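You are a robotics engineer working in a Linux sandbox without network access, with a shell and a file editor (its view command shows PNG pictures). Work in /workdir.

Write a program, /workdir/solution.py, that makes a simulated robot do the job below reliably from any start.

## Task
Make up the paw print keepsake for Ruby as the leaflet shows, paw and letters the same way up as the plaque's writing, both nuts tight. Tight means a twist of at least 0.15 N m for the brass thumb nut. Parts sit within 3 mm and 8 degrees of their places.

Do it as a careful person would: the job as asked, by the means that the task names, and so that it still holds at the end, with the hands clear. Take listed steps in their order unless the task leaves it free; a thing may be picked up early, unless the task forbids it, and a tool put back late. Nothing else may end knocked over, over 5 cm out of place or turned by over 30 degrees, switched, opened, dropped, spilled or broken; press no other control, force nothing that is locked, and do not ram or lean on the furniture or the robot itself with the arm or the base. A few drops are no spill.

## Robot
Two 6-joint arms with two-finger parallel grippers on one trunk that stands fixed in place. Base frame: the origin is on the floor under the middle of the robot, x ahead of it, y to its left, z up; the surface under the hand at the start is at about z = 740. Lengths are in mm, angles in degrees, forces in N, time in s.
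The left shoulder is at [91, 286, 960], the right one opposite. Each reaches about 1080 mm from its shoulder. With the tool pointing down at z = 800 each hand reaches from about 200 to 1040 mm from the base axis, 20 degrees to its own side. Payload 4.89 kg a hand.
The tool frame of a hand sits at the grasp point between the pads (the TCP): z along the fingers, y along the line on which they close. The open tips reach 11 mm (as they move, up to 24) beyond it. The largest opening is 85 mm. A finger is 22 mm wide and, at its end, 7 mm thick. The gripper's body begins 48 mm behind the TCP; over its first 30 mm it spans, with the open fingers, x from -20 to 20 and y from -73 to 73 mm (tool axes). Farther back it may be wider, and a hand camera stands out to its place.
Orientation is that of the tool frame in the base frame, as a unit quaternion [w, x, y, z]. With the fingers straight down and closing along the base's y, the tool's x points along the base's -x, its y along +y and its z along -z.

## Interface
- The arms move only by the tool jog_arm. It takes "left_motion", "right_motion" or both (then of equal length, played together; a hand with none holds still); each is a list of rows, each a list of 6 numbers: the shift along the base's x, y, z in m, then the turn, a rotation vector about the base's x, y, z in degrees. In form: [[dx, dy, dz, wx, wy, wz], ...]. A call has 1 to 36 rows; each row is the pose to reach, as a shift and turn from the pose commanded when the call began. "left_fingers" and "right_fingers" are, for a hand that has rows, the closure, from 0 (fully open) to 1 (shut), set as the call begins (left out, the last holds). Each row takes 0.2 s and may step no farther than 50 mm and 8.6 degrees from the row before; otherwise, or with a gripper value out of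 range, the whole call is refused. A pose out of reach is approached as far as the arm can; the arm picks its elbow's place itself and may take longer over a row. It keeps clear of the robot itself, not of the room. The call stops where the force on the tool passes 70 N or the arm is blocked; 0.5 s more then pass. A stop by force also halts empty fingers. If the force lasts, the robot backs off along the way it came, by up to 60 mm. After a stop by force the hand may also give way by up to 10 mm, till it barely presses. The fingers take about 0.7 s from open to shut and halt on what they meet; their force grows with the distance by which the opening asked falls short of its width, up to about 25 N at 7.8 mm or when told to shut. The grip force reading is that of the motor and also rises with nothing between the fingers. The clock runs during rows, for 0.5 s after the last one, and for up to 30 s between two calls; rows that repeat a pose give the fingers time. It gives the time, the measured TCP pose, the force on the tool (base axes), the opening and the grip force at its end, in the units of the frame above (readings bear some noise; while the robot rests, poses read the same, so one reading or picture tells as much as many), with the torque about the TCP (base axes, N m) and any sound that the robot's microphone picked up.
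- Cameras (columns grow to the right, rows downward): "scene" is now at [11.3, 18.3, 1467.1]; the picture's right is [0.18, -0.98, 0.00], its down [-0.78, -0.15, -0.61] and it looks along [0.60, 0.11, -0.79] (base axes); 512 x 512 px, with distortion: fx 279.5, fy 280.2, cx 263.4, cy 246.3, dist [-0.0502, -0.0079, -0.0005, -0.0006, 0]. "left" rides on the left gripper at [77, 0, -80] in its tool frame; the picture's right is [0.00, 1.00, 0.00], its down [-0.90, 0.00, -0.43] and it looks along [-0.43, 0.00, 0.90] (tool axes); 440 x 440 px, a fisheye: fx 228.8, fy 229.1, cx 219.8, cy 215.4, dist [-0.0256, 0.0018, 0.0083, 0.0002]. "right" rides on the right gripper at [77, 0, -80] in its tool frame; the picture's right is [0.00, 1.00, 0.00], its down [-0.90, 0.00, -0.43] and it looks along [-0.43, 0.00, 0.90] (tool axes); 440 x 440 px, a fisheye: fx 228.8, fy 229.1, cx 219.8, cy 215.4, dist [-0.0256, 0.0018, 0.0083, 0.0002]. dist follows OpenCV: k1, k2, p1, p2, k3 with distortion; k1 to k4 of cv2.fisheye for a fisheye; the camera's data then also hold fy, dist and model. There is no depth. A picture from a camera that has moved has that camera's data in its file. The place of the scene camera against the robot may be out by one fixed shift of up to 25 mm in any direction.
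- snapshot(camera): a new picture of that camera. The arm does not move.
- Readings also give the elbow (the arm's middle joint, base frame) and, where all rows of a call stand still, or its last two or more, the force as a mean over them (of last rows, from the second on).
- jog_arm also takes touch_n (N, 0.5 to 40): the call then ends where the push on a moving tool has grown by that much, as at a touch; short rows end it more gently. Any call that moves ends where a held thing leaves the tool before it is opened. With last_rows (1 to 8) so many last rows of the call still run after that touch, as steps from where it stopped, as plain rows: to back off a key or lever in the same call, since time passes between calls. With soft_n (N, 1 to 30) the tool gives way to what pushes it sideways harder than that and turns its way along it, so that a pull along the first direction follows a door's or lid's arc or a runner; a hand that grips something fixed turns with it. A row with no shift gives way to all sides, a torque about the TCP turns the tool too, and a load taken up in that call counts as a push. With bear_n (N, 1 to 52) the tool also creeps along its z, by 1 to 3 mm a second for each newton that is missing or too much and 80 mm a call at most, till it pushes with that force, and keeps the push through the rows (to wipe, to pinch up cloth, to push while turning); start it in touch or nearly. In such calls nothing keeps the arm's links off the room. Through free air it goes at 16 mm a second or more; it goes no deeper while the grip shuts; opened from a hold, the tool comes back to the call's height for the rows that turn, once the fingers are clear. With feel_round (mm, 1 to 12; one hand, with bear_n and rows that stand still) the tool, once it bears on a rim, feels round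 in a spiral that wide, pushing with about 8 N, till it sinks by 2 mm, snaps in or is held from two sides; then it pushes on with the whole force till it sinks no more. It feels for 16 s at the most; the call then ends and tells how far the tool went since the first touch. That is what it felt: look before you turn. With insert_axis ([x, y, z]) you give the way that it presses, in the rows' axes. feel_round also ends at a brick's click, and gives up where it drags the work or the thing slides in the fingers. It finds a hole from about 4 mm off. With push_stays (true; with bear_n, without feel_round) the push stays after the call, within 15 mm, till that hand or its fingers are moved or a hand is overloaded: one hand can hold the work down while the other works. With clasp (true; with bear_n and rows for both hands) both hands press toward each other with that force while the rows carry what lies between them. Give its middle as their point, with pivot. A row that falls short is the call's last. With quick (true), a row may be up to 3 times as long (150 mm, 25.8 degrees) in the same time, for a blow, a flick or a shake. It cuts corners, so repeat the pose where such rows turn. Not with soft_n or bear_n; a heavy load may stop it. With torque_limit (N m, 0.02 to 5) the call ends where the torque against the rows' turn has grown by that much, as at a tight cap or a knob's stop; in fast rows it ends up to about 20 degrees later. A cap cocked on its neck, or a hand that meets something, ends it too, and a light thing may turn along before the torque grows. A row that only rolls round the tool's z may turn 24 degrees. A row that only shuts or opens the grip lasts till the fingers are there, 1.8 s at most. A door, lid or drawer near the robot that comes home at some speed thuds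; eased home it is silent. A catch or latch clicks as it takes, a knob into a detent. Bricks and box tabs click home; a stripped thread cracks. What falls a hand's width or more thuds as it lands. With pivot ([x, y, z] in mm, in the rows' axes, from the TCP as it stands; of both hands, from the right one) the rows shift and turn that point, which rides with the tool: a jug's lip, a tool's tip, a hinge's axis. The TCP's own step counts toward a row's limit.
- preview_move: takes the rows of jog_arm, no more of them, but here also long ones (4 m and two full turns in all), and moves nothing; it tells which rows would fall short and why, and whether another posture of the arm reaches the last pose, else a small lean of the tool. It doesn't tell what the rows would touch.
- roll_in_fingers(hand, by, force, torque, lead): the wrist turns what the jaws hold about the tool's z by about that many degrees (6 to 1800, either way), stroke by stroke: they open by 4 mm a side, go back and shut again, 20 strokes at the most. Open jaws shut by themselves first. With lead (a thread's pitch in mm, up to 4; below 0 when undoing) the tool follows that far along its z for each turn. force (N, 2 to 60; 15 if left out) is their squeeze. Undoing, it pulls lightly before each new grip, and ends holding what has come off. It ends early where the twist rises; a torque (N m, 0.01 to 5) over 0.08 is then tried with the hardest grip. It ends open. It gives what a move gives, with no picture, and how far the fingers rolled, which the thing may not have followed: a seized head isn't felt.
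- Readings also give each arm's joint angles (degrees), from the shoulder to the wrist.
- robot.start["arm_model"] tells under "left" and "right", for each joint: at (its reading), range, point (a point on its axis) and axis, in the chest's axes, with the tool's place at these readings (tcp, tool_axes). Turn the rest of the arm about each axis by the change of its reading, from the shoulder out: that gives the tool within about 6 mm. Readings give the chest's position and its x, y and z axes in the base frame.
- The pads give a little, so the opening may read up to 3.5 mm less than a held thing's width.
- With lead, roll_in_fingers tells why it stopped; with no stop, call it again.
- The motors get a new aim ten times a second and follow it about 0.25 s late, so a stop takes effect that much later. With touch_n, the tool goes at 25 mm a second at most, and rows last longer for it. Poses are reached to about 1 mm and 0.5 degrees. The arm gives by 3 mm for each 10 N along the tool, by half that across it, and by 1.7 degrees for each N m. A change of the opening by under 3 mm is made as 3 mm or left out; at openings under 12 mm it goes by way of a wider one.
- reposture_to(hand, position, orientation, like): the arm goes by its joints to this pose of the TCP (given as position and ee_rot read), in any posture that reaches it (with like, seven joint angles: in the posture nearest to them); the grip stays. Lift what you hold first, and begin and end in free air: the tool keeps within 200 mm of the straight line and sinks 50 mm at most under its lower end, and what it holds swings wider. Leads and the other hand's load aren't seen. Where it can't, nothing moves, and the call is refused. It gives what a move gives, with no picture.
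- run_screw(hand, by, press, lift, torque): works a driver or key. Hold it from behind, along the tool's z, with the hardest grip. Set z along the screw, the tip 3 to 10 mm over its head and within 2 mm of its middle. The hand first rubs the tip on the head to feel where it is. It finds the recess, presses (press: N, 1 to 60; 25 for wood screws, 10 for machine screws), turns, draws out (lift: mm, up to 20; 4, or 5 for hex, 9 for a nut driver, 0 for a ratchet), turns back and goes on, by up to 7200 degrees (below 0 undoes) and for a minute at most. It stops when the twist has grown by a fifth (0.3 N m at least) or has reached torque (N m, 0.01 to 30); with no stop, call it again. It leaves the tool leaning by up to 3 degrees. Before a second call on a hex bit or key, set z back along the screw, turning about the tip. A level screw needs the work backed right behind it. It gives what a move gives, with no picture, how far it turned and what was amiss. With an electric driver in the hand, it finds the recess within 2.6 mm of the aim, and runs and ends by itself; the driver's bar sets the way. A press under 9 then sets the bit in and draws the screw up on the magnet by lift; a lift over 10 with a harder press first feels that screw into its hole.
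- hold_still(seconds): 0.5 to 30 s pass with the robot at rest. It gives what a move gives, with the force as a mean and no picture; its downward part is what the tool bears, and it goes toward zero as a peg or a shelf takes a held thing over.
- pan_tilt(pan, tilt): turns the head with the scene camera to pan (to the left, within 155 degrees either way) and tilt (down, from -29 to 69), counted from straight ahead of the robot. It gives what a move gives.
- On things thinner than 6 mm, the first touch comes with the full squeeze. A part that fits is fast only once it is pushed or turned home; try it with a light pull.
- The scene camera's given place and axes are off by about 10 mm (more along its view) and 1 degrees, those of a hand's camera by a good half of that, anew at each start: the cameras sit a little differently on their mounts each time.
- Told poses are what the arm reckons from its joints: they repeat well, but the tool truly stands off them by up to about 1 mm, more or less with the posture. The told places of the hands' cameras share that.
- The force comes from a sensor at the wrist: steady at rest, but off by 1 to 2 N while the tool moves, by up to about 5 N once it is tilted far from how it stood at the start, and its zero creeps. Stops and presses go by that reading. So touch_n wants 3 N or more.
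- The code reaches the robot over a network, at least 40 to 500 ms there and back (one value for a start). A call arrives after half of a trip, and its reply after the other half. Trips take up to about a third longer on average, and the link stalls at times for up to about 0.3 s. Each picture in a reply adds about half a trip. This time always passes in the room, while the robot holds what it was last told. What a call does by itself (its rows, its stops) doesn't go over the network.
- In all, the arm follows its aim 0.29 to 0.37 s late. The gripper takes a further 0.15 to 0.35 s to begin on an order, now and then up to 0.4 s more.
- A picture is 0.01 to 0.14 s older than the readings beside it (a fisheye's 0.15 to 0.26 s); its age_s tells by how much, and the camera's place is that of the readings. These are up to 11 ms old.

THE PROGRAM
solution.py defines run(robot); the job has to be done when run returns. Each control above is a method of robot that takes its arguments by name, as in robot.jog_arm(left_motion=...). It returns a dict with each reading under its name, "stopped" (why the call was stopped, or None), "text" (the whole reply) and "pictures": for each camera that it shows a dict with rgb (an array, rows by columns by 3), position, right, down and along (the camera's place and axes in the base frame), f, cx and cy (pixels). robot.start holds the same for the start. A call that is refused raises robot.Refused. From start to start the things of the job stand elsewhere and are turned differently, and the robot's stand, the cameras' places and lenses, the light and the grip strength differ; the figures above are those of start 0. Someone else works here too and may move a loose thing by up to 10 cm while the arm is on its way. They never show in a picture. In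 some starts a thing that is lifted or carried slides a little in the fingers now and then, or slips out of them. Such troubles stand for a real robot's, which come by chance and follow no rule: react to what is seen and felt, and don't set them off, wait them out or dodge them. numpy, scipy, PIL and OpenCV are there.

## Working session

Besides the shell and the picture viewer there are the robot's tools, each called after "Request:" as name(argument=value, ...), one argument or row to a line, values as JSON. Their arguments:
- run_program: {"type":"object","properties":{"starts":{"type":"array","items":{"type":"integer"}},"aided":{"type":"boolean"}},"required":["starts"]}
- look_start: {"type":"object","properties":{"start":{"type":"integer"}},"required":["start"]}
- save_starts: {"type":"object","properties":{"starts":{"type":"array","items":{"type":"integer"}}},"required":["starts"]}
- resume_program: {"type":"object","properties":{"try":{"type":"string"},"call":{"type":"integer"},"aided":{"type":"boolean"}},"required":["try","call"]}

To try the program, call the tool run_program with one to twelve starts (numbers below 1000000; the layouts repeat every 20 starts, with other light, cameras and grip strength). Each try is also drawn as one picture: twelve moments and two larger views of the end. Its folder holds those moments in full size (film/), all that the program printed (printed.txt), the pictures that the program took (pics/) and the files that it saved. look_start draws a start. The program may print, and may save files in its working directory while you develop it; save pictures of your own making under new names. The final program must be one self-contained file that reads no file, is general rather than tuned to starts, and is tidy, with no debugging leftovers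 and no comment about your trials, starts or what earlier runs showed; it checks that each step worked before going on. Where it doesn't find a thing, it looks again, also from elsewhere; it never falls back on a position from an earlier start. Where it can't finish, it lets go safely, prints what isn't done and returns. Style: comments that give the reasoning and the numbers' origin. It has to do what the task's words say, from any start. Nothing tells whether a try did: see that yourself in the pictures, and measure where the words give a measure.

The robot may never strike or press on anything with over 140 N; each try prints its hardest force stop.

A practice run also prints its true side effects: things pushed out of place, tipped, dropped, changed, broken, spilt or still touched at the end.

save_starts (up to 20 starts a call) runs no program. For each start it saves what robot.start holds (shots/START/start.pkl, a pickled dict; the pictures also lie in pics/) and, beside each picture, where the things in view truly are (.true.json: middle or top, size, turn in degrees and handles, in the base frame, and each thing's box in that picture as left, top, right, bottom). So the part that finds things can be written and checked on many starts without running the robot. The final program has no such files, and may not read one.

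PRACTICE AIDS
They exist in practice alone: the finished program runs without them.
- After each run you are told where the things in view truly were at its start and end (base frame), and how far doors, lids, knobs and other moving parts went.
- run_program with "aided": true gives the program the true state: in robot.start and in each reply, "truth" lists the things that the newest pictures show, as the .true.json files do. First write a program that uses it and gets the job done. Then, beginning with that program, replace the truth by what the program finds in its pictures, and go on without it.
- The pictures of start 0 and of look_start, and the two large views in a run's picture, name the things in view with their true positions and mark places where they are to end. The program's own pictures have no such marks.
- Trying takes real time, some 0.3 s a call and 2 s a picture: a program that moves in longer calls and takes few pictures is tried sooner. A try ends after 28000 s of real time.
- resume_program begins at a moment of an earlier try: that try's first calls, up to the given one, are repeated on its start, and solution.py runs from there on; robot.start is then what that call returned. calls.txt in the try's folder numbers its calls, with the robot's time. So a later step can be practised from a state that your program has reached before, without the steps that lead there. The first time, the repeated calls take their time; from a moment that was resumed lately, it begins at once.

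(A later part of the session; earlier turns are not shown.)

```bash
cd /workdir; ls; wc -l src/*; cat src/50_hand.py
```

```text
dev
pics
runs
shots
solution.py
src
start0
tmp
   74 src/10_geometry.py
  246 src/20_view.py
  120 src/30_plaque.py
  253 src/40_parts.py
  158 src/50_hand.py
  405 src/60_job.py
 1256 total


# ---------------------------------------------------------------------------
# A hand
# ---------------------------------------------------------------------------

CLEAR_Z = 830.0  # a TCP this high passes over the studs (793) and the nuts on them


class Hand:
    """One arm with its gripper and camera. Its poses are in the frame of the
    camera's told places, so that what it sees and where it goes share one error."""

    def __init__(self, robot, side):
        self.robot, self.side, self.reply = robot, side, robot.start
        self.out = 1 if side == "left" else -1  # the sign of y on its own side
        self.yaw = -90.0 * self.out  # its working yaw keeps the camera off the other hand
        self.mount, self.lift = np.zeros(6), 0.0
        self.bias = np.zeros(3)  # the position reading less the place that the camera tells
        self.aim = self.look().hand  # the commanded pose, from which a call's rows count
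        self.part = self.held = None  # what it carries, and that part's pose in the hand's frame
        self.dither = np.random.default_rng(0)

    def reading(self, name):
        return self.reply[f"{self.side}_{name}"]

    @property
    def gap(self):
        return self.reading("finger_gap")

    @property
    def pose(self):
        w, x, y, z = self.reading("ee_rot")
        at = pose_from(self.reading("position") - self.bias, Rotation.from_quat([x, y, z, w]).as_matrix() @ FLIP)
        joints = self.reading("joint angles")  # they tell which way round the wrist is wound
        at[3] = joints[0] - joints[6] + wrap(at[3] - joints[0] + joints[6])
        return at

    @property
    def holds(self):
        return self.part is not None and -3.5 < self.gap - self.part.width < 1.5  # the pads give by up to 3.5 mm

    def look(self):
        view = View(self.robot.snapshot(camera=self.side)["pictures"][self.side], self.mount, self.gap, self.lift)
        self.bias = self.reading("position") - view.hand[:3]
        return view

    def add_lift(self, dz):
        """From now on, count this hand's heights as that much higher."""
        self.lift += dz
        self.bias[2] -= dz
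        self.aim = raised(self.aim, dz)

    def motion(self, poses):
        turns = [Rotation.from_matrix(axes(p) @ axes(self.aim).T).as_rotvec(degrees=True) for p in poses]
        return {f"{self.side}_motion": [[float(v) for v in (*(p[:3] - self.aim[:3]) / 1000, *turn)]
                                        for p, turn in zip(poses, turns)]}

    def reaches(self, target):
        poses = [self.aim + share * (target - self.aim) for share in (0.25, 0.5, 0.75, 1)]
        return "every row is in reach" in self.robot.preview_move(**self.motion(poses))["text"]

    def within_reach(self, target):
        """The pose, drawn in to where an upright tool reaches: 890 mm from the arm's first axis."""
        root = np.array([60.0, 420.0 * self.out])
        return pose(*(root + (target[:2] - root) * min(1, 890 / apart(target, root))), *target[2:])

    def play(self, poses, **options):
        """Run through poses, 0.2 s each. Gives why the call stopped, or None."""
        self.reply = self.robot.jog_arm(**self.motion(poses), **options)
        self.aim, stopped = poses[-1].copy(), self.reply["stopped"]
        if not stopped and self.off_aim(8, 4):
            stopped = "kept short of its aim"
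        if stopped:
            self.aim = self.pose
        return stopped

    def off_aim(self, mm, degrees):
        return np.any(np.abs(self.pose - self.aim) > [mm] * 3 + [degrees] * 3)

    def go(self, target, step=40.0, **options):
        """Move straight to a pose, by `step` mm or 7 degrees a row at the most, easing
        in and out. Yaw runs through 0, never round the back, where the wrist ends.
        Gives why it stopped short, or None."""
        start, way = self.aim, target - self.aim
        count = int(np.ceil(max(np.linalg.norm(way[:3]) / step, np.linalg.norm(way[3:]) / 7, 0.01)))
        pace = np.ones(1) if count == 1 else np.r_[0.4, np.ones(count - 1), 0.6, 0.25]
        # The arm lags by 0.4 s and a picture by 0.3 s more: two rows at rest see to both.
        poses = [start + share * way for share in np.cumsum(pace) / pace.sum()] + [target] * 2
        for i in range(0, len(poses), 24):  # 24 rows stay under half a turn
            stopped = self.play(poses[i:i + 24], **options)
            if stopped:
                return stopped
        return None

    def move(self, target, step=40.0):
        """Go through free air. An error over the joints' own is left from a stop under load: make it good."""
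        self.check(self.go(target, step))
        if self.off_aim(1.6, 0.7):
            dbg('resync', self.pose - self.aim)  # dev
            self.aim = self.pose
            self.check(self.go(target, step))

    def check(self, stopped):
        if stopped:
            raise Trouble(f"the {self.side} hand was {stopped}")

    def rise(self, z):
        """Go straight up to a height. Gives why it stopped short, or None."""
        return self.go(pose(*self.aim[:2], z, *self.aim[3:]), 15) if self.aim[2] < z - 1 else None

    def travel(self, target, clear=CLEAR_Z, step=40.0):
        """Go up to the height `clear`, across, and down to the target."""
        if apart(self.aim, target) > 10 or np.abs(self.aim - target)[3:].max() > 5:
            self.check(self.rise(clear))
            self.move(raised(target, max(clear - target[2], 0)), step)
        if np.abs(self.aim - target).max() > 0.01:
            self.move(target, 20)

    def lower(self, z):
        """Feel straight down toward a height, and tell how far above it the hand ends. The
        force reading jumps by a few N on the way, so a touch counts once the hand gains no more."""
        target = pose(*self.aim[:2], z, *self.aim[3:])
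        for _ in range(8):
            before = self.pose[2]
            if not self.go(target, 2.5, touch_n=5) or before - self.pose[2] < 0.7 or self.pose[2] < z + 1.5:
                break
        return self.pose[2] - z

    def feel(self):
        """Press lightly and feel round for the seat that the held part is resting beside."""
        self.play([self.aim] * 3, bear_n=6, feel_round=3, insert_axis=[0, 0, -1])
        self.aim = self.pose

    def settle(self, target, points):
        """Come to a pose so that `points` in the hand's frame stand as exactly as can be.
        The joints move in steps of about 1 mm at the tool, so the hand takes new runs at it,
        each with a slightly other lean, till one ends near enough."""
        self.move(target, 10)
        for run in range(12):
            if np.linalg.norm((to_base(self.pose, points) - to_base(target, points))[:, :2], axis=1).max() < 0.25 + 0.03 * run:
                break
            self.aim = self.aim + 0.3 * (self.pose - self.aim)  # the true command drifts from ours
            trial = target + pose(0, 0, 0, *self.dither.uniform(-0.2, 0.2, 3))
            self.play([raised(trial, 2), trial, trial])

    def set_gap(self, gap):
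        """Open or shut the fingers; 0 grips what lies between them."""
        self.play([self.aim] * 3, **{f"{self.side}_fingers": float(np.clip(1 - gap / 85, 0, 1))})

    def screw(self, start, by, torque):
        """From the pose `start`, turn a nut clockwise along its thread (M6: 1 mm a turn).
        Tells whether the twist rose to `torque`. The fingers end open."""
        self.move(start)
        self.reply = self.robot.roll_in_fingers(hand=self.side, by=by, force=15, torque=torque, lead=1.0)
        self.aim = self.pose
        dbg('screw', by, torque, self.pose - start, self.reply['fingers rolled'], self.gap, self.reply['stopped'])  # dev
        return "rose to the torque" in (self.reply["stopped"] or "")
```

```bash
cd /workdir; cat src/60_job.py
```

```text
# ---------------------------------------------------------------------------
# The job
# ---------------------------------------------------------------------------

CARRY = STUD_HEIGHT + 8  # a carried part's foot above the plaque: just over studs and nuts
RAILS = 14.0  # the pane lies on two rails in its tray, this far above the table
PANE_TOP = Spacer.height + Pane.height  # above the plaque
TRIES = 10


class Job:
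    def __init__(self, robot):
        self.robot = robot
        self.left, self.right = Hand(robot, "left"), Hand(robot, "right")
        self.plaque = self.work_spot = None
        self.trays = {}  # each hand's tray, as points all over it
        self.seated = []  # each part that is in its seat, with its pose in the plaque's frame
        self.home = None  # where the part in hand lay
        self.attempt = 0

    def run(self):
        """The leaflet's steps in its order. The left tray has the paw and the letters."""
        self.insist(self.left, self.survey)
        self.insist(self.left, self.bring_plaque)
        for part in [Paw()] + [Block(letter) for letter in "RUBY"]:
            self.insist(self.left, self.install, part, POCKET_X[part.key])
        self.park(self.left)
        self.insist(self.right, self.calibrate)
        for part, x in [(Spacer(), x) for x in STUD_X] + [(Pane(), 0.0)] + [(Nut(), x) for x in STUD_X]:
            self.insist(self.right, self.install, part, x)
        self.insist(self.right, self.tighten, self.left)
        self.insist(self.left, self.tighten, self.right)

    def insist(self, hand, step, *details):
        """Do a step; after a trouble, let go and begin it anew."""
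        for self.attempt in range(TRIES):
            try:
                return step(hand, *details)
            except Trouble as trouble:
                print(f"Try {self.attempt + 1} of {TRIES}: {trouble}.")
                self.let_go(self.left)
                self.let_go(self.right)
        raise Trouble(f"{TRIES} tries at one step failed")

    def park(self, hand):
        """Out of the head camera's view and the other hand's way."""
        hand.rise(CLEAR_Z + 40)
        hand.go(pose(450, 560 * hand.out, 1020))

    # -- The table ----------------------------------------------------------

    def survey(self, hand):
        """Find the plaque and the trays with the head camera."""
        self.park(self.left)
        self.park(self.right)
        for pan, tilt in np.roll([(5, 42), (20, 48), (-10, 48), (5, 32), (5, 55)], -self.attempt, 0).tolist():
            self.robot.pan_tilt(pan=pan, tilt=tilt)
            view = View(self.robot.snapshot(camera="scene")["pictures"]["scene"])
            self.plaque, (trays, table) = spot_plaque(view, (750, 0), (450, 750)), spot_trays(view)
            if self.plaque is not None and len(trays) == 2:
                break
        else:
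            raise Trouble("the plaque and its two trays are not to be seen")
        # The head camera may be out by several cm; the plaque, seen by hand, tells by how much.
        rough = self.plaque
        self.find_plaque(hand)
        shift = self.plaque[:3] - rough[:3]
        self.trays = {self.left: trays[0] + shift, self.right: trays[1] + shift}
        # Both hands work well midway between the trays. The plaque needs 143 mm to turn in.
        y = np.mean([tray[:, 1].mean() for tray in self.trays.values()])
        tray_front = min(np.percentile(tray[:, 0], 1) for tray in self.trays.values())
        table_front = np.percentile((table + shift)[np.abs(table[:, 1] - y) < 150, 0], 1)
        self.work_spot = pose(max(tray_front - 160, table_front + 70), y, PLAQUE_Z, -90)
        dbg('survey', rough, self.plaque, self.work_spot, tray_front, table_front)  # dev

    # -- The plaque ---------------------------------------------------------

    def on_plaque(self, x, z, yaw=0.0):
        return compose(self.plaque, pose(x, 0, z, yaw))

    def find_plaque(self, hand):
        """Look for the plaque from high up, round where it last was."""
        for dx, dy, z in ((0, 0, 930), (-80, 0, 1000), (0, 120, 1000), (0, -120, 1000)):
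            hand.travel(hand.within_reach(pose(self.plaque[0] + 20 + dx, self.plaque[1] + dy, z)))
            view = hand.look()
            at = spot_plaque(view, view.eye, (320, 320))
            if at is not None:
                at, share = fit([view], plaque_outline, at, (0, 1, 2, 3), (12, 6, 3, 1.5))
                dbg('find_plaque', at, share)  # dev
                at = way_up(view, at) if share > 0.4 else None
            if at is not None:
                self.plaque = pose(*at[:2], PLAQUE_Z, wrap(at[3]))
                return
        raise Trouble("the plaque is not to be seen")

    def calibrate(self, hand):
        """Fix the hand camera's true mount and the plaque's pose, both to about 0.2 mm."""
        self.find_plaque(hand)
        views = []
        for dx, yaw, lean in ((-20, -hand.yaw, 0), (-20, 0, 0), (-40, 0, 20), (-20, hand.yaw, 0)):
            hand.travel(hand.within_reach(pose(self.plaque[0] + dx, self.plaque[1], 860, yaw, lean)))
            views.append(hand.look())
        mount, at, share = calibrate(views, self.plaque, plaque_shape(self.seated))
        dbg('calibrate', mount, at, share)  # dev
        if share < 0.6:
            raise Trouble("the views of the plaque disagree")
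        hand.mount, self.plaque = mount, raised(at, PLAQUE_Z - at[2])
        hand.add_lift(PLAQUE_Z - at[2])

    def track_plaque(self, view, in_the_way):
        """Bring the plaque's pose up to date; False if it is no longer there. The parts
        that may hide some of it come as pairs with their poses."""
        shape = plaque_shape(self.seated, [(part, compose(inverse(self.plaque), at)) for part, at in in_the_way])
        at, share = fit_long(view, shape, self.plaque, (0, 1, 3), (6, 3, 1.5))
        dbg('track', (at - self.plaque)[[0, 1, 3]], share)  # dev
        if share < 0.65:
            return False
        self.plaque = at
        return True

    def come_over(self, hand, goal, clear=CLEAR_Z, step=40.0):
        """Go to goal(), a pose that depends on the plaque's, and look. If someone has
        moved the plaque, find it again and follow it."""
        for _ in range(3):
            hand.travel(goal(), clear, step)
            view = hand.look()
            if self.track_plaque(view, [(hand.part, compose(view.hand, hand.held))] if hand.holds else []):
                return view
            self.find_plaque(hand)
        raise Trouble("the plaque is not where it was seen")

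    def at_work_spot(self):
        return apart(self.plaque, self.work_spot) < 30 and abs(wrap(self.plaque[3] - self.work_spot[3])) < 10

    def bring_plaque(self, hand):
        """Slide the plaque to the work spot, where both hands reach all of it. It is too
        wide for the jaws, so they pinch the wall between a letter's pocket and its edge."""
        self.calibrate(hand)
        if self.at_work_spot():
            return
        wall, middle = PLAQUE_HALF[1] - SQUARE_HALF, (PLAQUE_HALF[1] + SQUARE_HALF) / 2
        depth = tip_reach(wall) - 4  # the TCP above the plaque, with the tips 4 mm in
        grips = [pose(POCKET_X[c], middle * side, depth, yaw) for c in "RUBY" for side in (1, -1) for yaw in (0, 180)]
        grips = [g for g in grips if abs(compose(self.plaque, g)[3]) < 135]
        grips.sort(key=lambda g: abs(compose(self.plaque, g)[3] - compose(self.work_spot, g)[3]) + abs(g[0]))
        grip = next((g for g in grips if hand.reaches(raised(compose(self.plaque, g), 50))), None)
        if grip is None:
            raise Trouble("the plaque is out of reach")
        hand.set_gap(wall + 10)
        self.come_over(hand, lambda: raised(compose(self.plaque, grip), 50))
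        start = compose(self.plaque, grip)
        hand.move(raised(start, 10), 20)
        if hand.lower(start[2]) > 1.5:
            raise Trouble("the fingers did not get into the plaque's pocket")
        hand.set_gap(0)
        if abs(hand.gap - wall + 1) > 3:
            raise Trouble("the fingers missed the plaque's wall")
        # First straight out from between the trays, then round.
        pulled = start + pose(self.work_spot[0] - self.plaque[0], 0, 0)
        self.plaque = self.work_spot.copy()
        hand.move(pulled, 20)
        hand.move(compose(self.work_spot, grip), 20)
        self.let_go(hand)
        self.calibrate(hand)
        if not self.at_work_spot():
            raise Trouble("the plaque is not at the work spot")

    # -- Taking a part ------------------------------------------------------

    def loose(self, view, part):
        """Sightings of a kind of part, in the tray, on the table or on the plaque, but
        for those that are in their seats."""
        low = TABLE_Z + (RAILS if isinstance(part, Pane) else TRAY_FLOOR)
        high = PLAQUE_Z + {"pane": Spacer.height, "nut": PANE_TOP}.get(part.key, 0)
        seats = [view.project(compose(self.plaque, at)[:3]) for other, at in self.seated if other.key == part.key]
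        for floor in (low, high):
            found = [at for at in part.sightings(view, view.eye, 220, floor)
                     if np.all(np.abs(to_own(self.plaque, at[:3])[:2]) < PLAQUE_HALF) == (floor == high)
                     and all(apart(view.project(at[:3]), seat) > 12 for seat in seats)]
            if found:
                break
        return found

    def find(self, hand, part):
        """A loose part's rough pose. The hand looks over its tray first, then between
        there and the plaque, then all round."""
        tray = self.trays[hand].mean(0) + ((0, 0, 0), (-35, 20, 0), (10, -25, 0))[self.attempt % 3]  # lamps glare elsewhere
        between = (tray + self.plaque[:3]) / 2
        places = [tray, between, self.plaque[:3]] + [tray + d for d in ((-130, 0, 0), (0, -130, 0), (0, 130, 0), (100, 0, 0))]
        for place in places:
            # The camera stands 77 mm behind the TCP and sees a little more ahead than behind.
            hand.travel(hand.within_reach(pose(place[0], place[1] - 55 * hand.out, 915, hand.yaw)))
            if hand.gap < 80:
                hand.set_gap(85)
            found = self.loose(hand.look(), part)
            dbg('find', part.key, [f[:4] for f in found])  # dev
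            if found:
                return found[self.attempt % len(found)]
        raise Trouble(f"the {part.name} is not to be seen")

    def grip_on(self, part, at, yaw, lean):
        """The hand's pose that takes a part. A leaning finger's corner is its lowest point."""
        tips = to_base(pose(*at[:3], yaw), [-part.grip_x, 0, part.grip_z - part.height + 11 * np.sin(np.radians(lean))])
        return compose(pose(*tips, yaw, lean), pose(0, 0, tip_reach(part.width)))

    def choose_grip(self, hand, part, at):
        """A yaw and a lean with which the hand reaches the part and can seat it."""
        turns = (0, 180) if part.symmetry else (0, 30, -30, 60, -60, 90, -90)
        yaws = [wrap((at[3] if part.symmetry else hand.yaw) + turn) for turn in turns]
        ways = [(yaw, lean) for yaw in yaws for lean in (0, 12, 24) if abs(yaw) < 135]
        ways.sort(key=lambda way: abs(way[0] - hand.yaw) + 3 * way[1])
        for yaw, lean in ways:
            # With room to spare, so that the arm is not at full stretch.
            if hand.reaches(self.grip_on(part, at, yaw, lean) + pose(8, 0, 45)):
                return yaw, lean
        raise Trouble(f"the {part.name} is out of reach")

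    def pick(self, hand, part):
        """Take a part, and see how it lies in the fingers."""
        at = self.find(hand, part)
        yaw, lean = self.choose_grip(hand, part, at)
        hand.travel(hand.within_reach(pose(*to_base(pose(*at[:3], yaw), [77, 0, 0])[:2], CLEAR_Z, yaw)))
        views = [hand.look()]
        hand.travel(raised(self.grip_on(part, at, yaw, lean), 35))
        at, share = part.locate(views + [hand.look()], at)
        dbg('located', part.key, at[:4], share, yaw, lean)  # dev
        if share < part.sure:
            raise Trouble(f"the {part.name} is not where it was seen")
        if part.symmetry:
            yaw += wrap(at[3] - yaw, 180)
        else:
            at[3] = yaw
        grip = self.grip_on(part, at, yaw, lean)
        hand.set_gap(part.width + 16)
        hand.move(raised(grip, part.height), 20)
        if hand.lower(grip[2]) > 1.5:
            raise Trouble(f"the fingers met something beside the {part.name}")
        hand.set_gap(0)
        view = hand.look()
        self.home, share = part.fit([view], at)
        hand.part, hand.held = part, compose(inverse(view.hand), self.home)
        dbg('gripped', (self.home - at)[[0, 1, 3]], share, hand.held, hand.gap)  # dev
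        if not hand.holds or share < 0.6 * part.sure:
            raise Trouble(f"the fingers missed the {part.name}")

    def let_go(self, hand):
        """Leave the hand empty, open and clear. A part goes back where it lay."""
        if hand.holds:
            back = compose(self.home, inverse(hand.held))
            with suppress(Trouble):  # even then it is set down, not dropped
                hand.travel(raised(back, 12), self.carrying(hand), 25)
            if hand.holds:
                hand.lower(back[2] - 1)
        hand.part = None
        if hand.gap < 70:
            hand.set_gap(hand.gap + 12)
        hand.rise(CLEAR_Z)

    # -- Seating a part -----------------------------------------------------

    def placing(self, hand, x, foot):
        """The hand's pose that holds its part at that x on the plaque, the foot that far above it."""
        def turned(turn):
            return compose(self.on_plaque(x, foot + hand.part.height, turn), inverse(hand.held))

        if not hand.part.symmetry:
            return turned(180 if x < 0 else 0)  # the camera over the plaque, which it has to follow
        return min(map(turned, np.arange(0, 360, 360 if hand.part.symmetry == 360 else 180)), key=lambda p: abs(p[3] - hand.yaw))

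    def carrying(self, hand):
        """The hand's height for carrying its part."""
        return self.placing(hand, 0, CARRY + hand.part.droop)[2]

    def hover(self, hand, x, foot):
        """Carry the part there, and see whether it has shifted in the fingers. A small part's
        tilt cannot be seen, so it has to be taken anew; the pane's can be allowed for."""
        part = hand.part
        view = self.come_over(hand, lambda: self.placing(hand, x, foot), self.carrying(hand), 25)
        if not hand.holds:
            raise Trouble(f"the {part.name} slipped out")
        before = compose(view.hand, hand.held)
        now = part.follow(view, before)
        dbg('hover', None if now is None else compose(inverse(before), now), hand.gap)  # dev
        if now is not None and isinstance(part, Pane):
            hand.held = compose(inverse(view.hand), now)
        elif now is None or apart(now, before) > part.blur or abs(now[3] - before[3]) > 1.5:
            raise Trouble(f"the {part.name} slid in the fingers")

    def gauge_nut(self, hand, x):
        """Brass mirrors too much to show its height well, and the slanted view turns that
        into an error sideways. So the nut touches the pane beside the stud, then is seen anew."""
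        beside = x - np.sign(x) * 28
        self.hover(hand, beside, CARRY)
        hand.move(self.placing(hand, beside, PANE_TOP + 6), 10)
        short = hand.lower(self.placing(hand, beside, PANE_TOP - 4)[2]) - 4
        if abs(short) > 3.3:
            raise Trouble("the thumb nut did not meet the pane as it should")
        hand.held[2] -= short
        hand.rise(self.placing(hand, beside, CARRY)[2])
        view = hand.look()
        at, share = hand.part.fit([view], compose(view.hand, hand.held), (), (6, 3, 1.5))
        dbg('gauge', short, compose(inverse(view.hand), at) - hand.held, share)  # dev
        hand.held = compose(inverse(view.hand), at)

    def insert(self, hand, x):
        """Lower the held part into its seat; False if it stays out."""
        part = hand.part
        self.hover(hand, x, part.entry + 8)
        hand.settle(self.placing(hand, x, part.entry + 2), to_base(hand.held, [[g, 0, -part.height] for g in part.guides]))
        z = self.placing(hand, x, part.rest)[2]
        hand.lower(z - 1)
        dbg('lowered', hand.pose - self.placing(hand, x, part.rest), hand.reading('force'))  # dev
        # A stud can catch a part twice: on its tip, and on a step 11 mm further down. The pane
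        # may hang on one step and yet let the hand come down, so it is always felt home.
        for run in range(2):
            if hand.pose[2] - z > part.sink or isinstance(part, Pane) and run == 0:
                hand.feel()
                dbg('felt', hand.pose - self.placing(hand, x, part.rest), hand.reading('force'))  # dev
        return hand.pose[2] - z < part.sink

    def install(self, hand, part, x):
        """Take a part and put it in its seat, at that x on the plaque."""
        self.pick(hand, part)
        if isinstance(part, Nut):
            self.gauge_nut(hand, x)
        elif not isinstance(part, Spacer):
            self.hover(hand, x, CARRY + part.droop)
        if not any(self.insert(hand, x) for _ in range(3)):
            raise Trouble(f"the {part.name} does not go into its seat")
        hand.part = None
        if isinstance(part, Nut):
            self.run_down(hand)
        hand.set_gap(part.width + 12)
        hand.rise(hand.aim[2] + 40)
        view = hand.look()
        seat = pose(x, 0, (PANE_TOP if isinstance(part, Nut) else part.rest) + part.height)
        if not self.track_plaque(view, [(part, compose(self.plaque, seat))]):
            view = self.come_over(hand, lambda: self.on_plaque(x, 100, 180 if x < 0 else 0))
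        at = part.follow(view, compose(self.plaque, seat))
        at = None if at is None else compose(inverse(self.plaque), at)
        dbg('seated', part.key, None if at is None else at - seat)  # dev
        ends = [[g, 0, 0] for g in part.guides]
        if at is None or np.abs(to_base(at, ends) - to_base(seat, ends)).max() > 2.5 or abs(at[3]) > 5:
            raise Trouble(f"the {part.name} does not show in its seat")
        self.seated.append((part, at))

    # -- The nuts -----------------------------------------------------------

    def run_down(self, hand):
        """Spin a nut down till it bears on the pane, six turns and 6 mm away. The twist is
        kept well under the 0.17 N m at which the loose plaque would turn along."""
        start = hand.aim
        if not any(hand.screw(raised(start, -sunk), 900, 0.1) for sunk in (0, 2.5, 5, 5)):
            raise Trouble("the thumb nut does not draw tight")
        hand.move(raised(start, -3))

    def tighten(self, hand, helper):
        """Tighten the nut on the hand's side, while the helper keeps the plaque from turning.
        Each hand first sees the plaque for itself, as the two arms' figures differ by a mm or two."""
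        nut = Nut()
        self.park(helper)
        self.come_over(hand, lambda: self.on_plaque(0, 100, hand.yaw + 90))
        at = self.on_plaque(-STUD_X[1] * hand.out, PANE_TOP + nut.height)
        self.park(hand)

        # The helper's fingers straddle the pane's other end, their tips halfway down the spacer.
        self.come_over(helper, lambda: self.on_plaque(0, 100, helper.yaw + 90))
        brace = self.on_plaque(77 * hand.out, Spacer.height / 2 + tip_reach(Pane.width), helper.yaw + 90)
        helper.set_gap(Pane.width + 16)
        helper.travel(raised(brace, 22))
        if helper.lower(brace[2]) > 1.5:
            raise Trouble("the fingers did not get round the pane")
        helper.set_gap(Pane.width + 3)

        grip = self.grip_on(nut, at, hand.yaw + 30, 0)
        hand.set_gap(nut.width + 16)
        hand.travel(raised(grip, 35), CLEAR_Z + 40)
        now = nut.follow(hand.look(), at)
        dbg('nut', None if now is None else (now - at)[:2])  # dev
        if now is None or apart(now, at) > 2.5:
            raise Trouble("the thumb nut is not where it was seen")
        hand.move(raised(grip, 14), 20)
        if hand.lower(grip[2]) > 1.5:
            raise Trouble("the fingers did not get round the thumb nut")
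        # The pads ride over the nut's corners at about 0.25 N m, which limits the first
        # stroke. A second one then has to meet a twist safely over the 0.15 N m asked for.
        hand.screw(grip, 60, 0.35)
        if not any(hand.screw(grip, 60, torque) for torque in (0.2, 0.17)):
            raise Trouble("the thumb nut did not show its twist")
        self.let_go(hand)
        self.let_go(helper)


def run(robot):
    job = Job(robot)
    try:
        job.run()
        print("The keepsake is made up and both nuts are tight.")
    except Trouble as trouble:
        print(f"Not finished: {trouble}.")
    for hand in (job.left, job.right):
        job.let_go(hand)
        job.park(hand)
```

```bash
cd /workdir; cat src/10_geometry.py src/20_view.py
```

```text
from contextlib import suppress

import cv2
import numpy as np
from scipy import ndimage
from scipy.optimize import least_squares
from scipy.spatial.transform import Rotation


# ---------------------------------------------------------------------------
# Poses. A pose is [x, y, z, yaw, lean, roll] in mm and degrees. A thing's own
# frame has its origin in the middle of its top face, x along its writing and z
# up. A hand's own frame has its origin at the TCP, x the way its camera looks
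# and z up along the wrist; lean swings the fingertips toward that x.
# ---------------------------------------------------------------------------

FLIP = np.diag([-1.0, 1.0, -1.0])  # between the tool's axes and a hand's own


def pose(x, y, z, yaw=0.0, lean=0.0, roll=0.0):
    return np.array([x, y, z, yaw, lean, roll], float)


def axes(p):
    return Rotation.from_euler("ZYX", [p[3], -p[4], p[5]], degrees=True).as_matrix()


def pose_from(position, matrix):
    yaw, pitch, roll = Rotation.from_matrix(matrix).as_euler("ZYX", degrees=True)
    return pose(*position, yaw, -pitch, roll)


def to_base(p, points):
    return p[:3] + np.asarray(points, float) @ axes(p).T


def to_own(p, points):
    return (np.asarray(points, float) - p[:3]) @ axes(p)


def compose(a, b):
    return pose_from(to_base(a, b[:3]), axes(a) @ axes(b))


def inverse(p):
    return pose_from(to_own(p, np.zeros(3)), axes(p).T)


def raised(p, dz):
    return p + pose(0, 0, dz)


def wrap(angle, period=360.0):
    return (angle + period / 2) % period - period / 2


def apart(a, b):
    """Level distance between two places."""
    return float(np.hypot(a[0] - b[0], a[1] - b[1]))


def unit(v):
    return v / np.maximum(np.linalg.norm(v, axis=-1, keepdims=True), 1e-9)


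def tip_reach(gap):
    """How far the fingertips stand beyond the TCP. They swing on 57 mm links:
    11 mm when open and 24 mm when shut, as the robot's data say."""
    return np.sqrt(57.0 ** 2 - (gap / 2 - 6) ** 2) - 32.4


class Trouble(Exception):
    """A step did not work out; the text says which."""


# ---------------------------------------------------------------------------
# Pictures
# ---------------------------------------------------------------------------

# A hand camera's nominal place and axes (right, down, along) in the hand's frame.
CAMERA_AT = np.array([-77.0, 0.0, 80.0])
CAMERA_AXES = FLIP @ Rotation.from_euler("ZX", [90, -25.5], degrees=True).as_matrix()


class View:
    """A picture with its lens. For a hand's camera, `mount` is how it truly sits
    against its told place (mm and degrees, in its own axes), `gap` is the hand's
    opening and `lift` is what the arm's told heights lack."""

    def __init__(self, picture, mount=None, gap=None, lift=0.0):
        self.lens, self.gap = picture, gap
        self.rgb = picture["rgb"].astype(np.float32)
        u, _, vt = np.linalg.svd(np.column_stack([picture[k] for k in ("right", "down", "along")]))
        self.told_axes, self.told_eye = u @ vt, np.add(picture["position"], [0, 0, lift])
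        hand_axes = self.told_axes @ CAMERA_AXES.T
        self.hand = pose_from(self.told_eye - hand_axes @ CAMERA_AT, hand_axes)
        self.set_mount(np.zeros(6) if mount is None else mount)

    def set_mount(self, mount):
        self.eye = self.told_eye + self.told_axes @ mount[:3]
        self.axes = self.told_axes @ Rotation.from_rotvec(mount[3:], degrees=True).as_matrix()

    def project(self, points):
        """Pixels of points in the base frame, by OpenCV's two lens models."""
        x, y, z = np.moveaxis((np.asarray(points, float) - self.eye) @ self.axes, -1, 0)
        k = self.lens["dist"]
        if self.lens["model"] == "fisheye":
            r = np.hypot(x, y) + 1e-9
            t = np.minimum(np.arctan2(r, z), 1.5)
            gain = t * np.polyval([k[3], k[2], k[1], k[0], 1], t * t) / r
            u, v = gain * x, gain * y
        else:
            x, y = (np.clip(c / np.maximum(z, 1e-6), -1.3, 1.3) for c in (x, y))
            r2 = x * x + y * y
            gain = np.polyval([k[4], k[1], k[0], 1], r2)
            u = x * gain + 2 * k[2] * x * y + k[3] * (r2 + 2 * x * x)
            v = y * gain + 2 * k[3] * x * y + k[2] * (r2 + 2 * y * y)
        return np.stack([self.lens["f"] * u + self.lens["cx"], self.lens["fy"] * v + self.lens["cy"]], -1)

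    def sample(self, pixels):
        pixels = pixels.astype(np.float32)
        return np.maximum(cv2.remap(self.rgb, pixels[..., 0], pixels[..., 1], cv2.INTER_CUBIC), 1)

    def sees(self, points):
        """Which points lie in the picture and clear of the camera's own gripper."""
        pixels = self.project(points)
        size = np.array(self.rgb.shape[1::-1])
        seen = np.all((pixels > 4) & (pixels < size - 5), axis=-1)
        if self.gap is None:
            return seen
        seen &= np.linalg.norm(pixels - size / 2, axis=-1) < 250  # the fisheye's lit circle
        eye, ends = to_own(self.hand, self.eye), to_own(self.hand, points)
        # Follow each ray through the slab that the 22 mm wide fingers take up.
        for x in (-12.0, 0.0, 12.0):
            share = (x - eye[0]) / np.maximum(ends[..., 0] - eye[0], 1e-6)
            y = np.abs(eye[1] + share * (ends[..., 1] - eye[1])) - self.gap / 2
            z = eye[2] + share * (ends[..., 2] - eye[2]) + tip_reach(self.gap)
            pad = (z > -1.5) & (y > -1) & (y < 10 + 0.35 * z)
            links = (z > 33) & (y > -10) & (y < 65) | (z > 58) & (y < 65)
            seen &= ~((share < 1) & (pad | links))
        return seen


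class Plan:
    """A picture redrawn as seen from straight above, true at the height of `at`."""

    def __init__(self, view, at, half, cell):
        self.at, self.cell = at, cell
        self.x, self.y = np.meshgrid(*(np.arange(-round(h / cell), round(h / cell) + 1) * cell for h in half))
        points = to_base(at, np.stack([self.x, self.y, 0 * self.x], -1))
        self.rgb, self.seen = view.sample(view.project(points)), view.sees(points)

    def place(self, column, row):
        return to_base(self.at, [self.x[0, 0] + column * self.cell, self.y[0, 0] + row * self.cell, 0])

    def patches(self, mask, least, most):
        """The patches of `mask` with an area (mm^2) in that range, each as a mask."""
        mask = cv2.morphologyEx((mask & self.seen).astype(np.uint8), cv2.MORPH_OPEN, np.ones((3, 3)))
        _, labels, stats, _ = cv2.connectedComponentsWithStats(mask)
        return [labels == i for i, s in enumerate(stats) if i and least < s[4] * self.cell ** 2 < most]

    def middle(self, patch):
        return self.place(*np.argwhere(patch).mean(0)[::-1])

    def total(self, image, mask):
        """At each place, the sum of the seen part of `image` under `mask` laid there."""
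        return cv2.filter2D(np.float32(image * self.seen), -1, np.float32(mask), borderType=cv2.BORDER_CONSTANT)

    def mean(self, image, mask):
        """The same as a mean; not a number where under a third of the mask is seen."""
        count = self.total(1, mask)
        return self.total(image, mask) / np.where(count > mask.sum() / 3, count, np.nan)

    def best(self, radius, score):
        """The pose, good but for half a turn, at which a long thing scores best, and that
        score. `score` gets masks' coordinates along and across the thing, in mm."""
        reach = round(radius / self.cell)
        y, x = np.mgrid[-reach:reach + 1, -reach:reach + 1] * self.cell
        best = (None, 0.0)
        for yaw in range(0, 180, 3):
            c, s = np.cos(np.radians(yaw)), np.sin(np.radians(yaw))
            scores = np.nan_to_num(score(c * x + s * y, c * y - s * x))
            row, column = np.unravel_index(scores.argmax(), scores.shape)
            if scores[row, column] > best[1]:
                best = (pose(*self.place(column, row), self.at[3] + yaw), scores[row, column])
        return best

    def against_table(self):
        """Brightness as a share of the table's, and tint() less the table's. The
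        table is the largest bright thing about."""
        grey, colour = light(self.rgb), tint(self.rgb)
        bright = self.seen & (grey >= np.percentile(grey[self.seen], 70))
        return grey / np.median(grey[bright]), colour - np.median(colour[bright], 0)


def light(rgb):
    return rgb.mean(-1)


def tint(rgb):
    """Logs of red over green and of green over blue: about (0, 0) on a tray,
    (0.08, 0.17) on the table and (0.28, 0.43) on oak, give or take 0.05 of cast."""
    return np.log((rgb[..., :2] + 4) / (rgb[..., 1:] + 4))


# ---------------------------------------------------------------------------
# Fitting a thing's known edges to a picture
# ---------------------------------------------------------------------------

class Edges:
    """Points along edges in a thing's frame, with level normals, and a `signal`
    of the colours that falls by `least` a pixel or more along the normal. Colours
    are averaged over `smear` pixels to either side along the edge, against grain."""

    def __init__(self, points, normals, signal, least, smear=1):
        self.points, self.normals, self.signal, self.least, self.smear = points, normals, signal, least, smear

    def only(self, keep):
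        return Edges(self.points[keep], self.normals[keep], self.signal, self.least, self.smear)

    def moved(self, by):
        return Edges(to_base(by, self.points), self.normals @ axes(by).T, self.signal, self.least, self.smear)


def ring(radius, z=0.0, x=0.0, count=48):
    angle = np.arange(count) * 2 * np.pi / count
    normals = np.column_stack([np.cos(angle), np.sin(angle), 0 * angle])
    return radius * normals + [x, 0, z], normals


def polygon(corners, step, trim=0.0, z=0.0):
    """Points and outward normals along a polygon given counter-clockwise."""
    corners = np.asarray(corners, float)
    points, normals = [], []
    for a, b in zip(corners, np.roll(corners, -1, 0)):
        length, along = np.linalg.norm(b - a), unit(b - a)
        count = max(1, round((length - 2 * trim) / step))
        for s in trim + (np.arange(count) + 0.5) / count * (length - 2 * trim):
            points.append([*(a + s * along), z])
            normals.append([along[1], -along[0], 0])
    return np.array(points), np.array(normals)


def rectangle(half_x, half_y, step, trim, z=0.0, x=0.0):
    corners = [(x - half_x, -half_y), (x + half_x, -half_y), (x + half_x, half_y), (x - half_x, half_y)]
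    return polygon(corners, step, trim, z)


def facing(eye, points, normals):
    """Tangent of the angle at which an upright wall under each point shows to the
    eye; below 0 the wall is turned away and the point lies on the skyline."""
    rays = eye - points
    return (rays * normals).sum(-1) / np.maximum(rays[..., 2], 1)


def trace(view, at, edges, reach):
    """Look up to `reach` pixels across each edge point for the steepest fall of
    its signal. Gives the points found, their pixels and the normals there."""
    points = to_base(at, edges.points)
    pixels = view.project(points)
    along = unit(view.project(to_base(at, edges.points + 0.1 * np.cross([0, 0, 1], edges.normals))) - pixels)
    across = np.column_stack([-along[:, 1], along[:, 0]])
    across *= np.sign(((view.project(to_base(at, edges.points + 0.1 * edges.normals)) - pixels) * across).sum(1))[:, None]
    steps = np.arange(-reach - 2, reach + 2.01, 0.25)
    line = pixels[:, None] + steps[:, None] * across[:, None]
    colours = np.mean([view.sample(line + 0.8 * i * along[:, None]) for i in range(-edges.smear, edges.smear + 1)], 0)
    fall = -4 * ndimage.gaussian_filter1d(edges.signal(colours), 2, axis=1, order=1)[:, 7:-7]
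    best = fall[:, 1:-1].argmax(1) + 1
    before, peak, after = (fall[np.arange(len(best)), best + i] for i in (-1, 0, 1))
    offset = steps[7:-7][best] + 0.125 * np.clip((before - after) / np.minimum(before - 2 * peak + after, -1e-9), -1, 1)
    found = (peak > edges.least) & (peak >= np.maximum(before, after))
    return edges.points[found], (pixels + offset[:, None] * across)[found], across[found]


def trace_all(view, at, shape, reach):
    """Trace the visible part of `shape`, a function of the eye's place in the
    thing's frame. Also tells how many points were looked for."""
    groups = [e.only(view.sees(to_base(at, e.points))) for e in shape(to_own(at, view.eye))]
    traced = [trace(view, at, e, reach) for e in groups if len(e.points)]
    empty = (np.zeros((0, 3)), np.zeros((0, 2)), np.zeros((0, 2)))
    return [np.concatenate(c) for c in zip(empty, *traced)], sum(len(e.points) for e in groups)


def misses(view, at, traced):
    points, pixels, normals = traced
    return ((view.project(to_base(at, points)) - pixels) * normals).sum(1)


def fit(views, shape, at, free=(0, 1, 3), reaches=(4, 2, 1.5)):
    """Move the pose `at` in its `free` figures till the shape lies on the pictures'
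    edges. Gives the pose and, of the worst picture, the share of edge points that
    lie within 0.8 pixels."""
    at, free = at.copy(), list(free)
    for reach in reaches:
        traces = [trace_all(view, at, shape, reach) for view in views]
        if min(len(traced[0]) for traced, _ in traces) < 6:
            return at, 0.0
        start = at[free]

        def errors(values):
            at[free] = values
            stay = 0.1 * (values - start)  # holds a figure that no edge in view fixes
            return np.concatenate([misses(view, at, traced) for view, (traced, _) in zip(views, traces)] + [stay])

        if free:
            at[free] = least_squares(errors, start, loss="cauchy", f_scale=max(0.4, reach / 4)).x
    return at, worst_share(views, at, traces)


def fit_long(view, shape, at, free, reaches):
    """fit() for a long thing. Its sides fit wherever it has slid along them, so the
    share is no better than that of its cross edges."""
    at, share = fit([view], shape, at, free, reaches)
    crosswise = fit([view], lambda eye: [e.only(np.abs(e.normals[:, 0]) > 0.7) for e in shape(eye)], at, (), (1.5,))
    return at, min(share, crosswise[1])


def worst_share(views, at, traces):
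    return min(np.sum(np.abs(misses(view, at, traced)) < 0.8) / max(sought, 1)
               for view, (traced, sought) in zip(views, traces))
```

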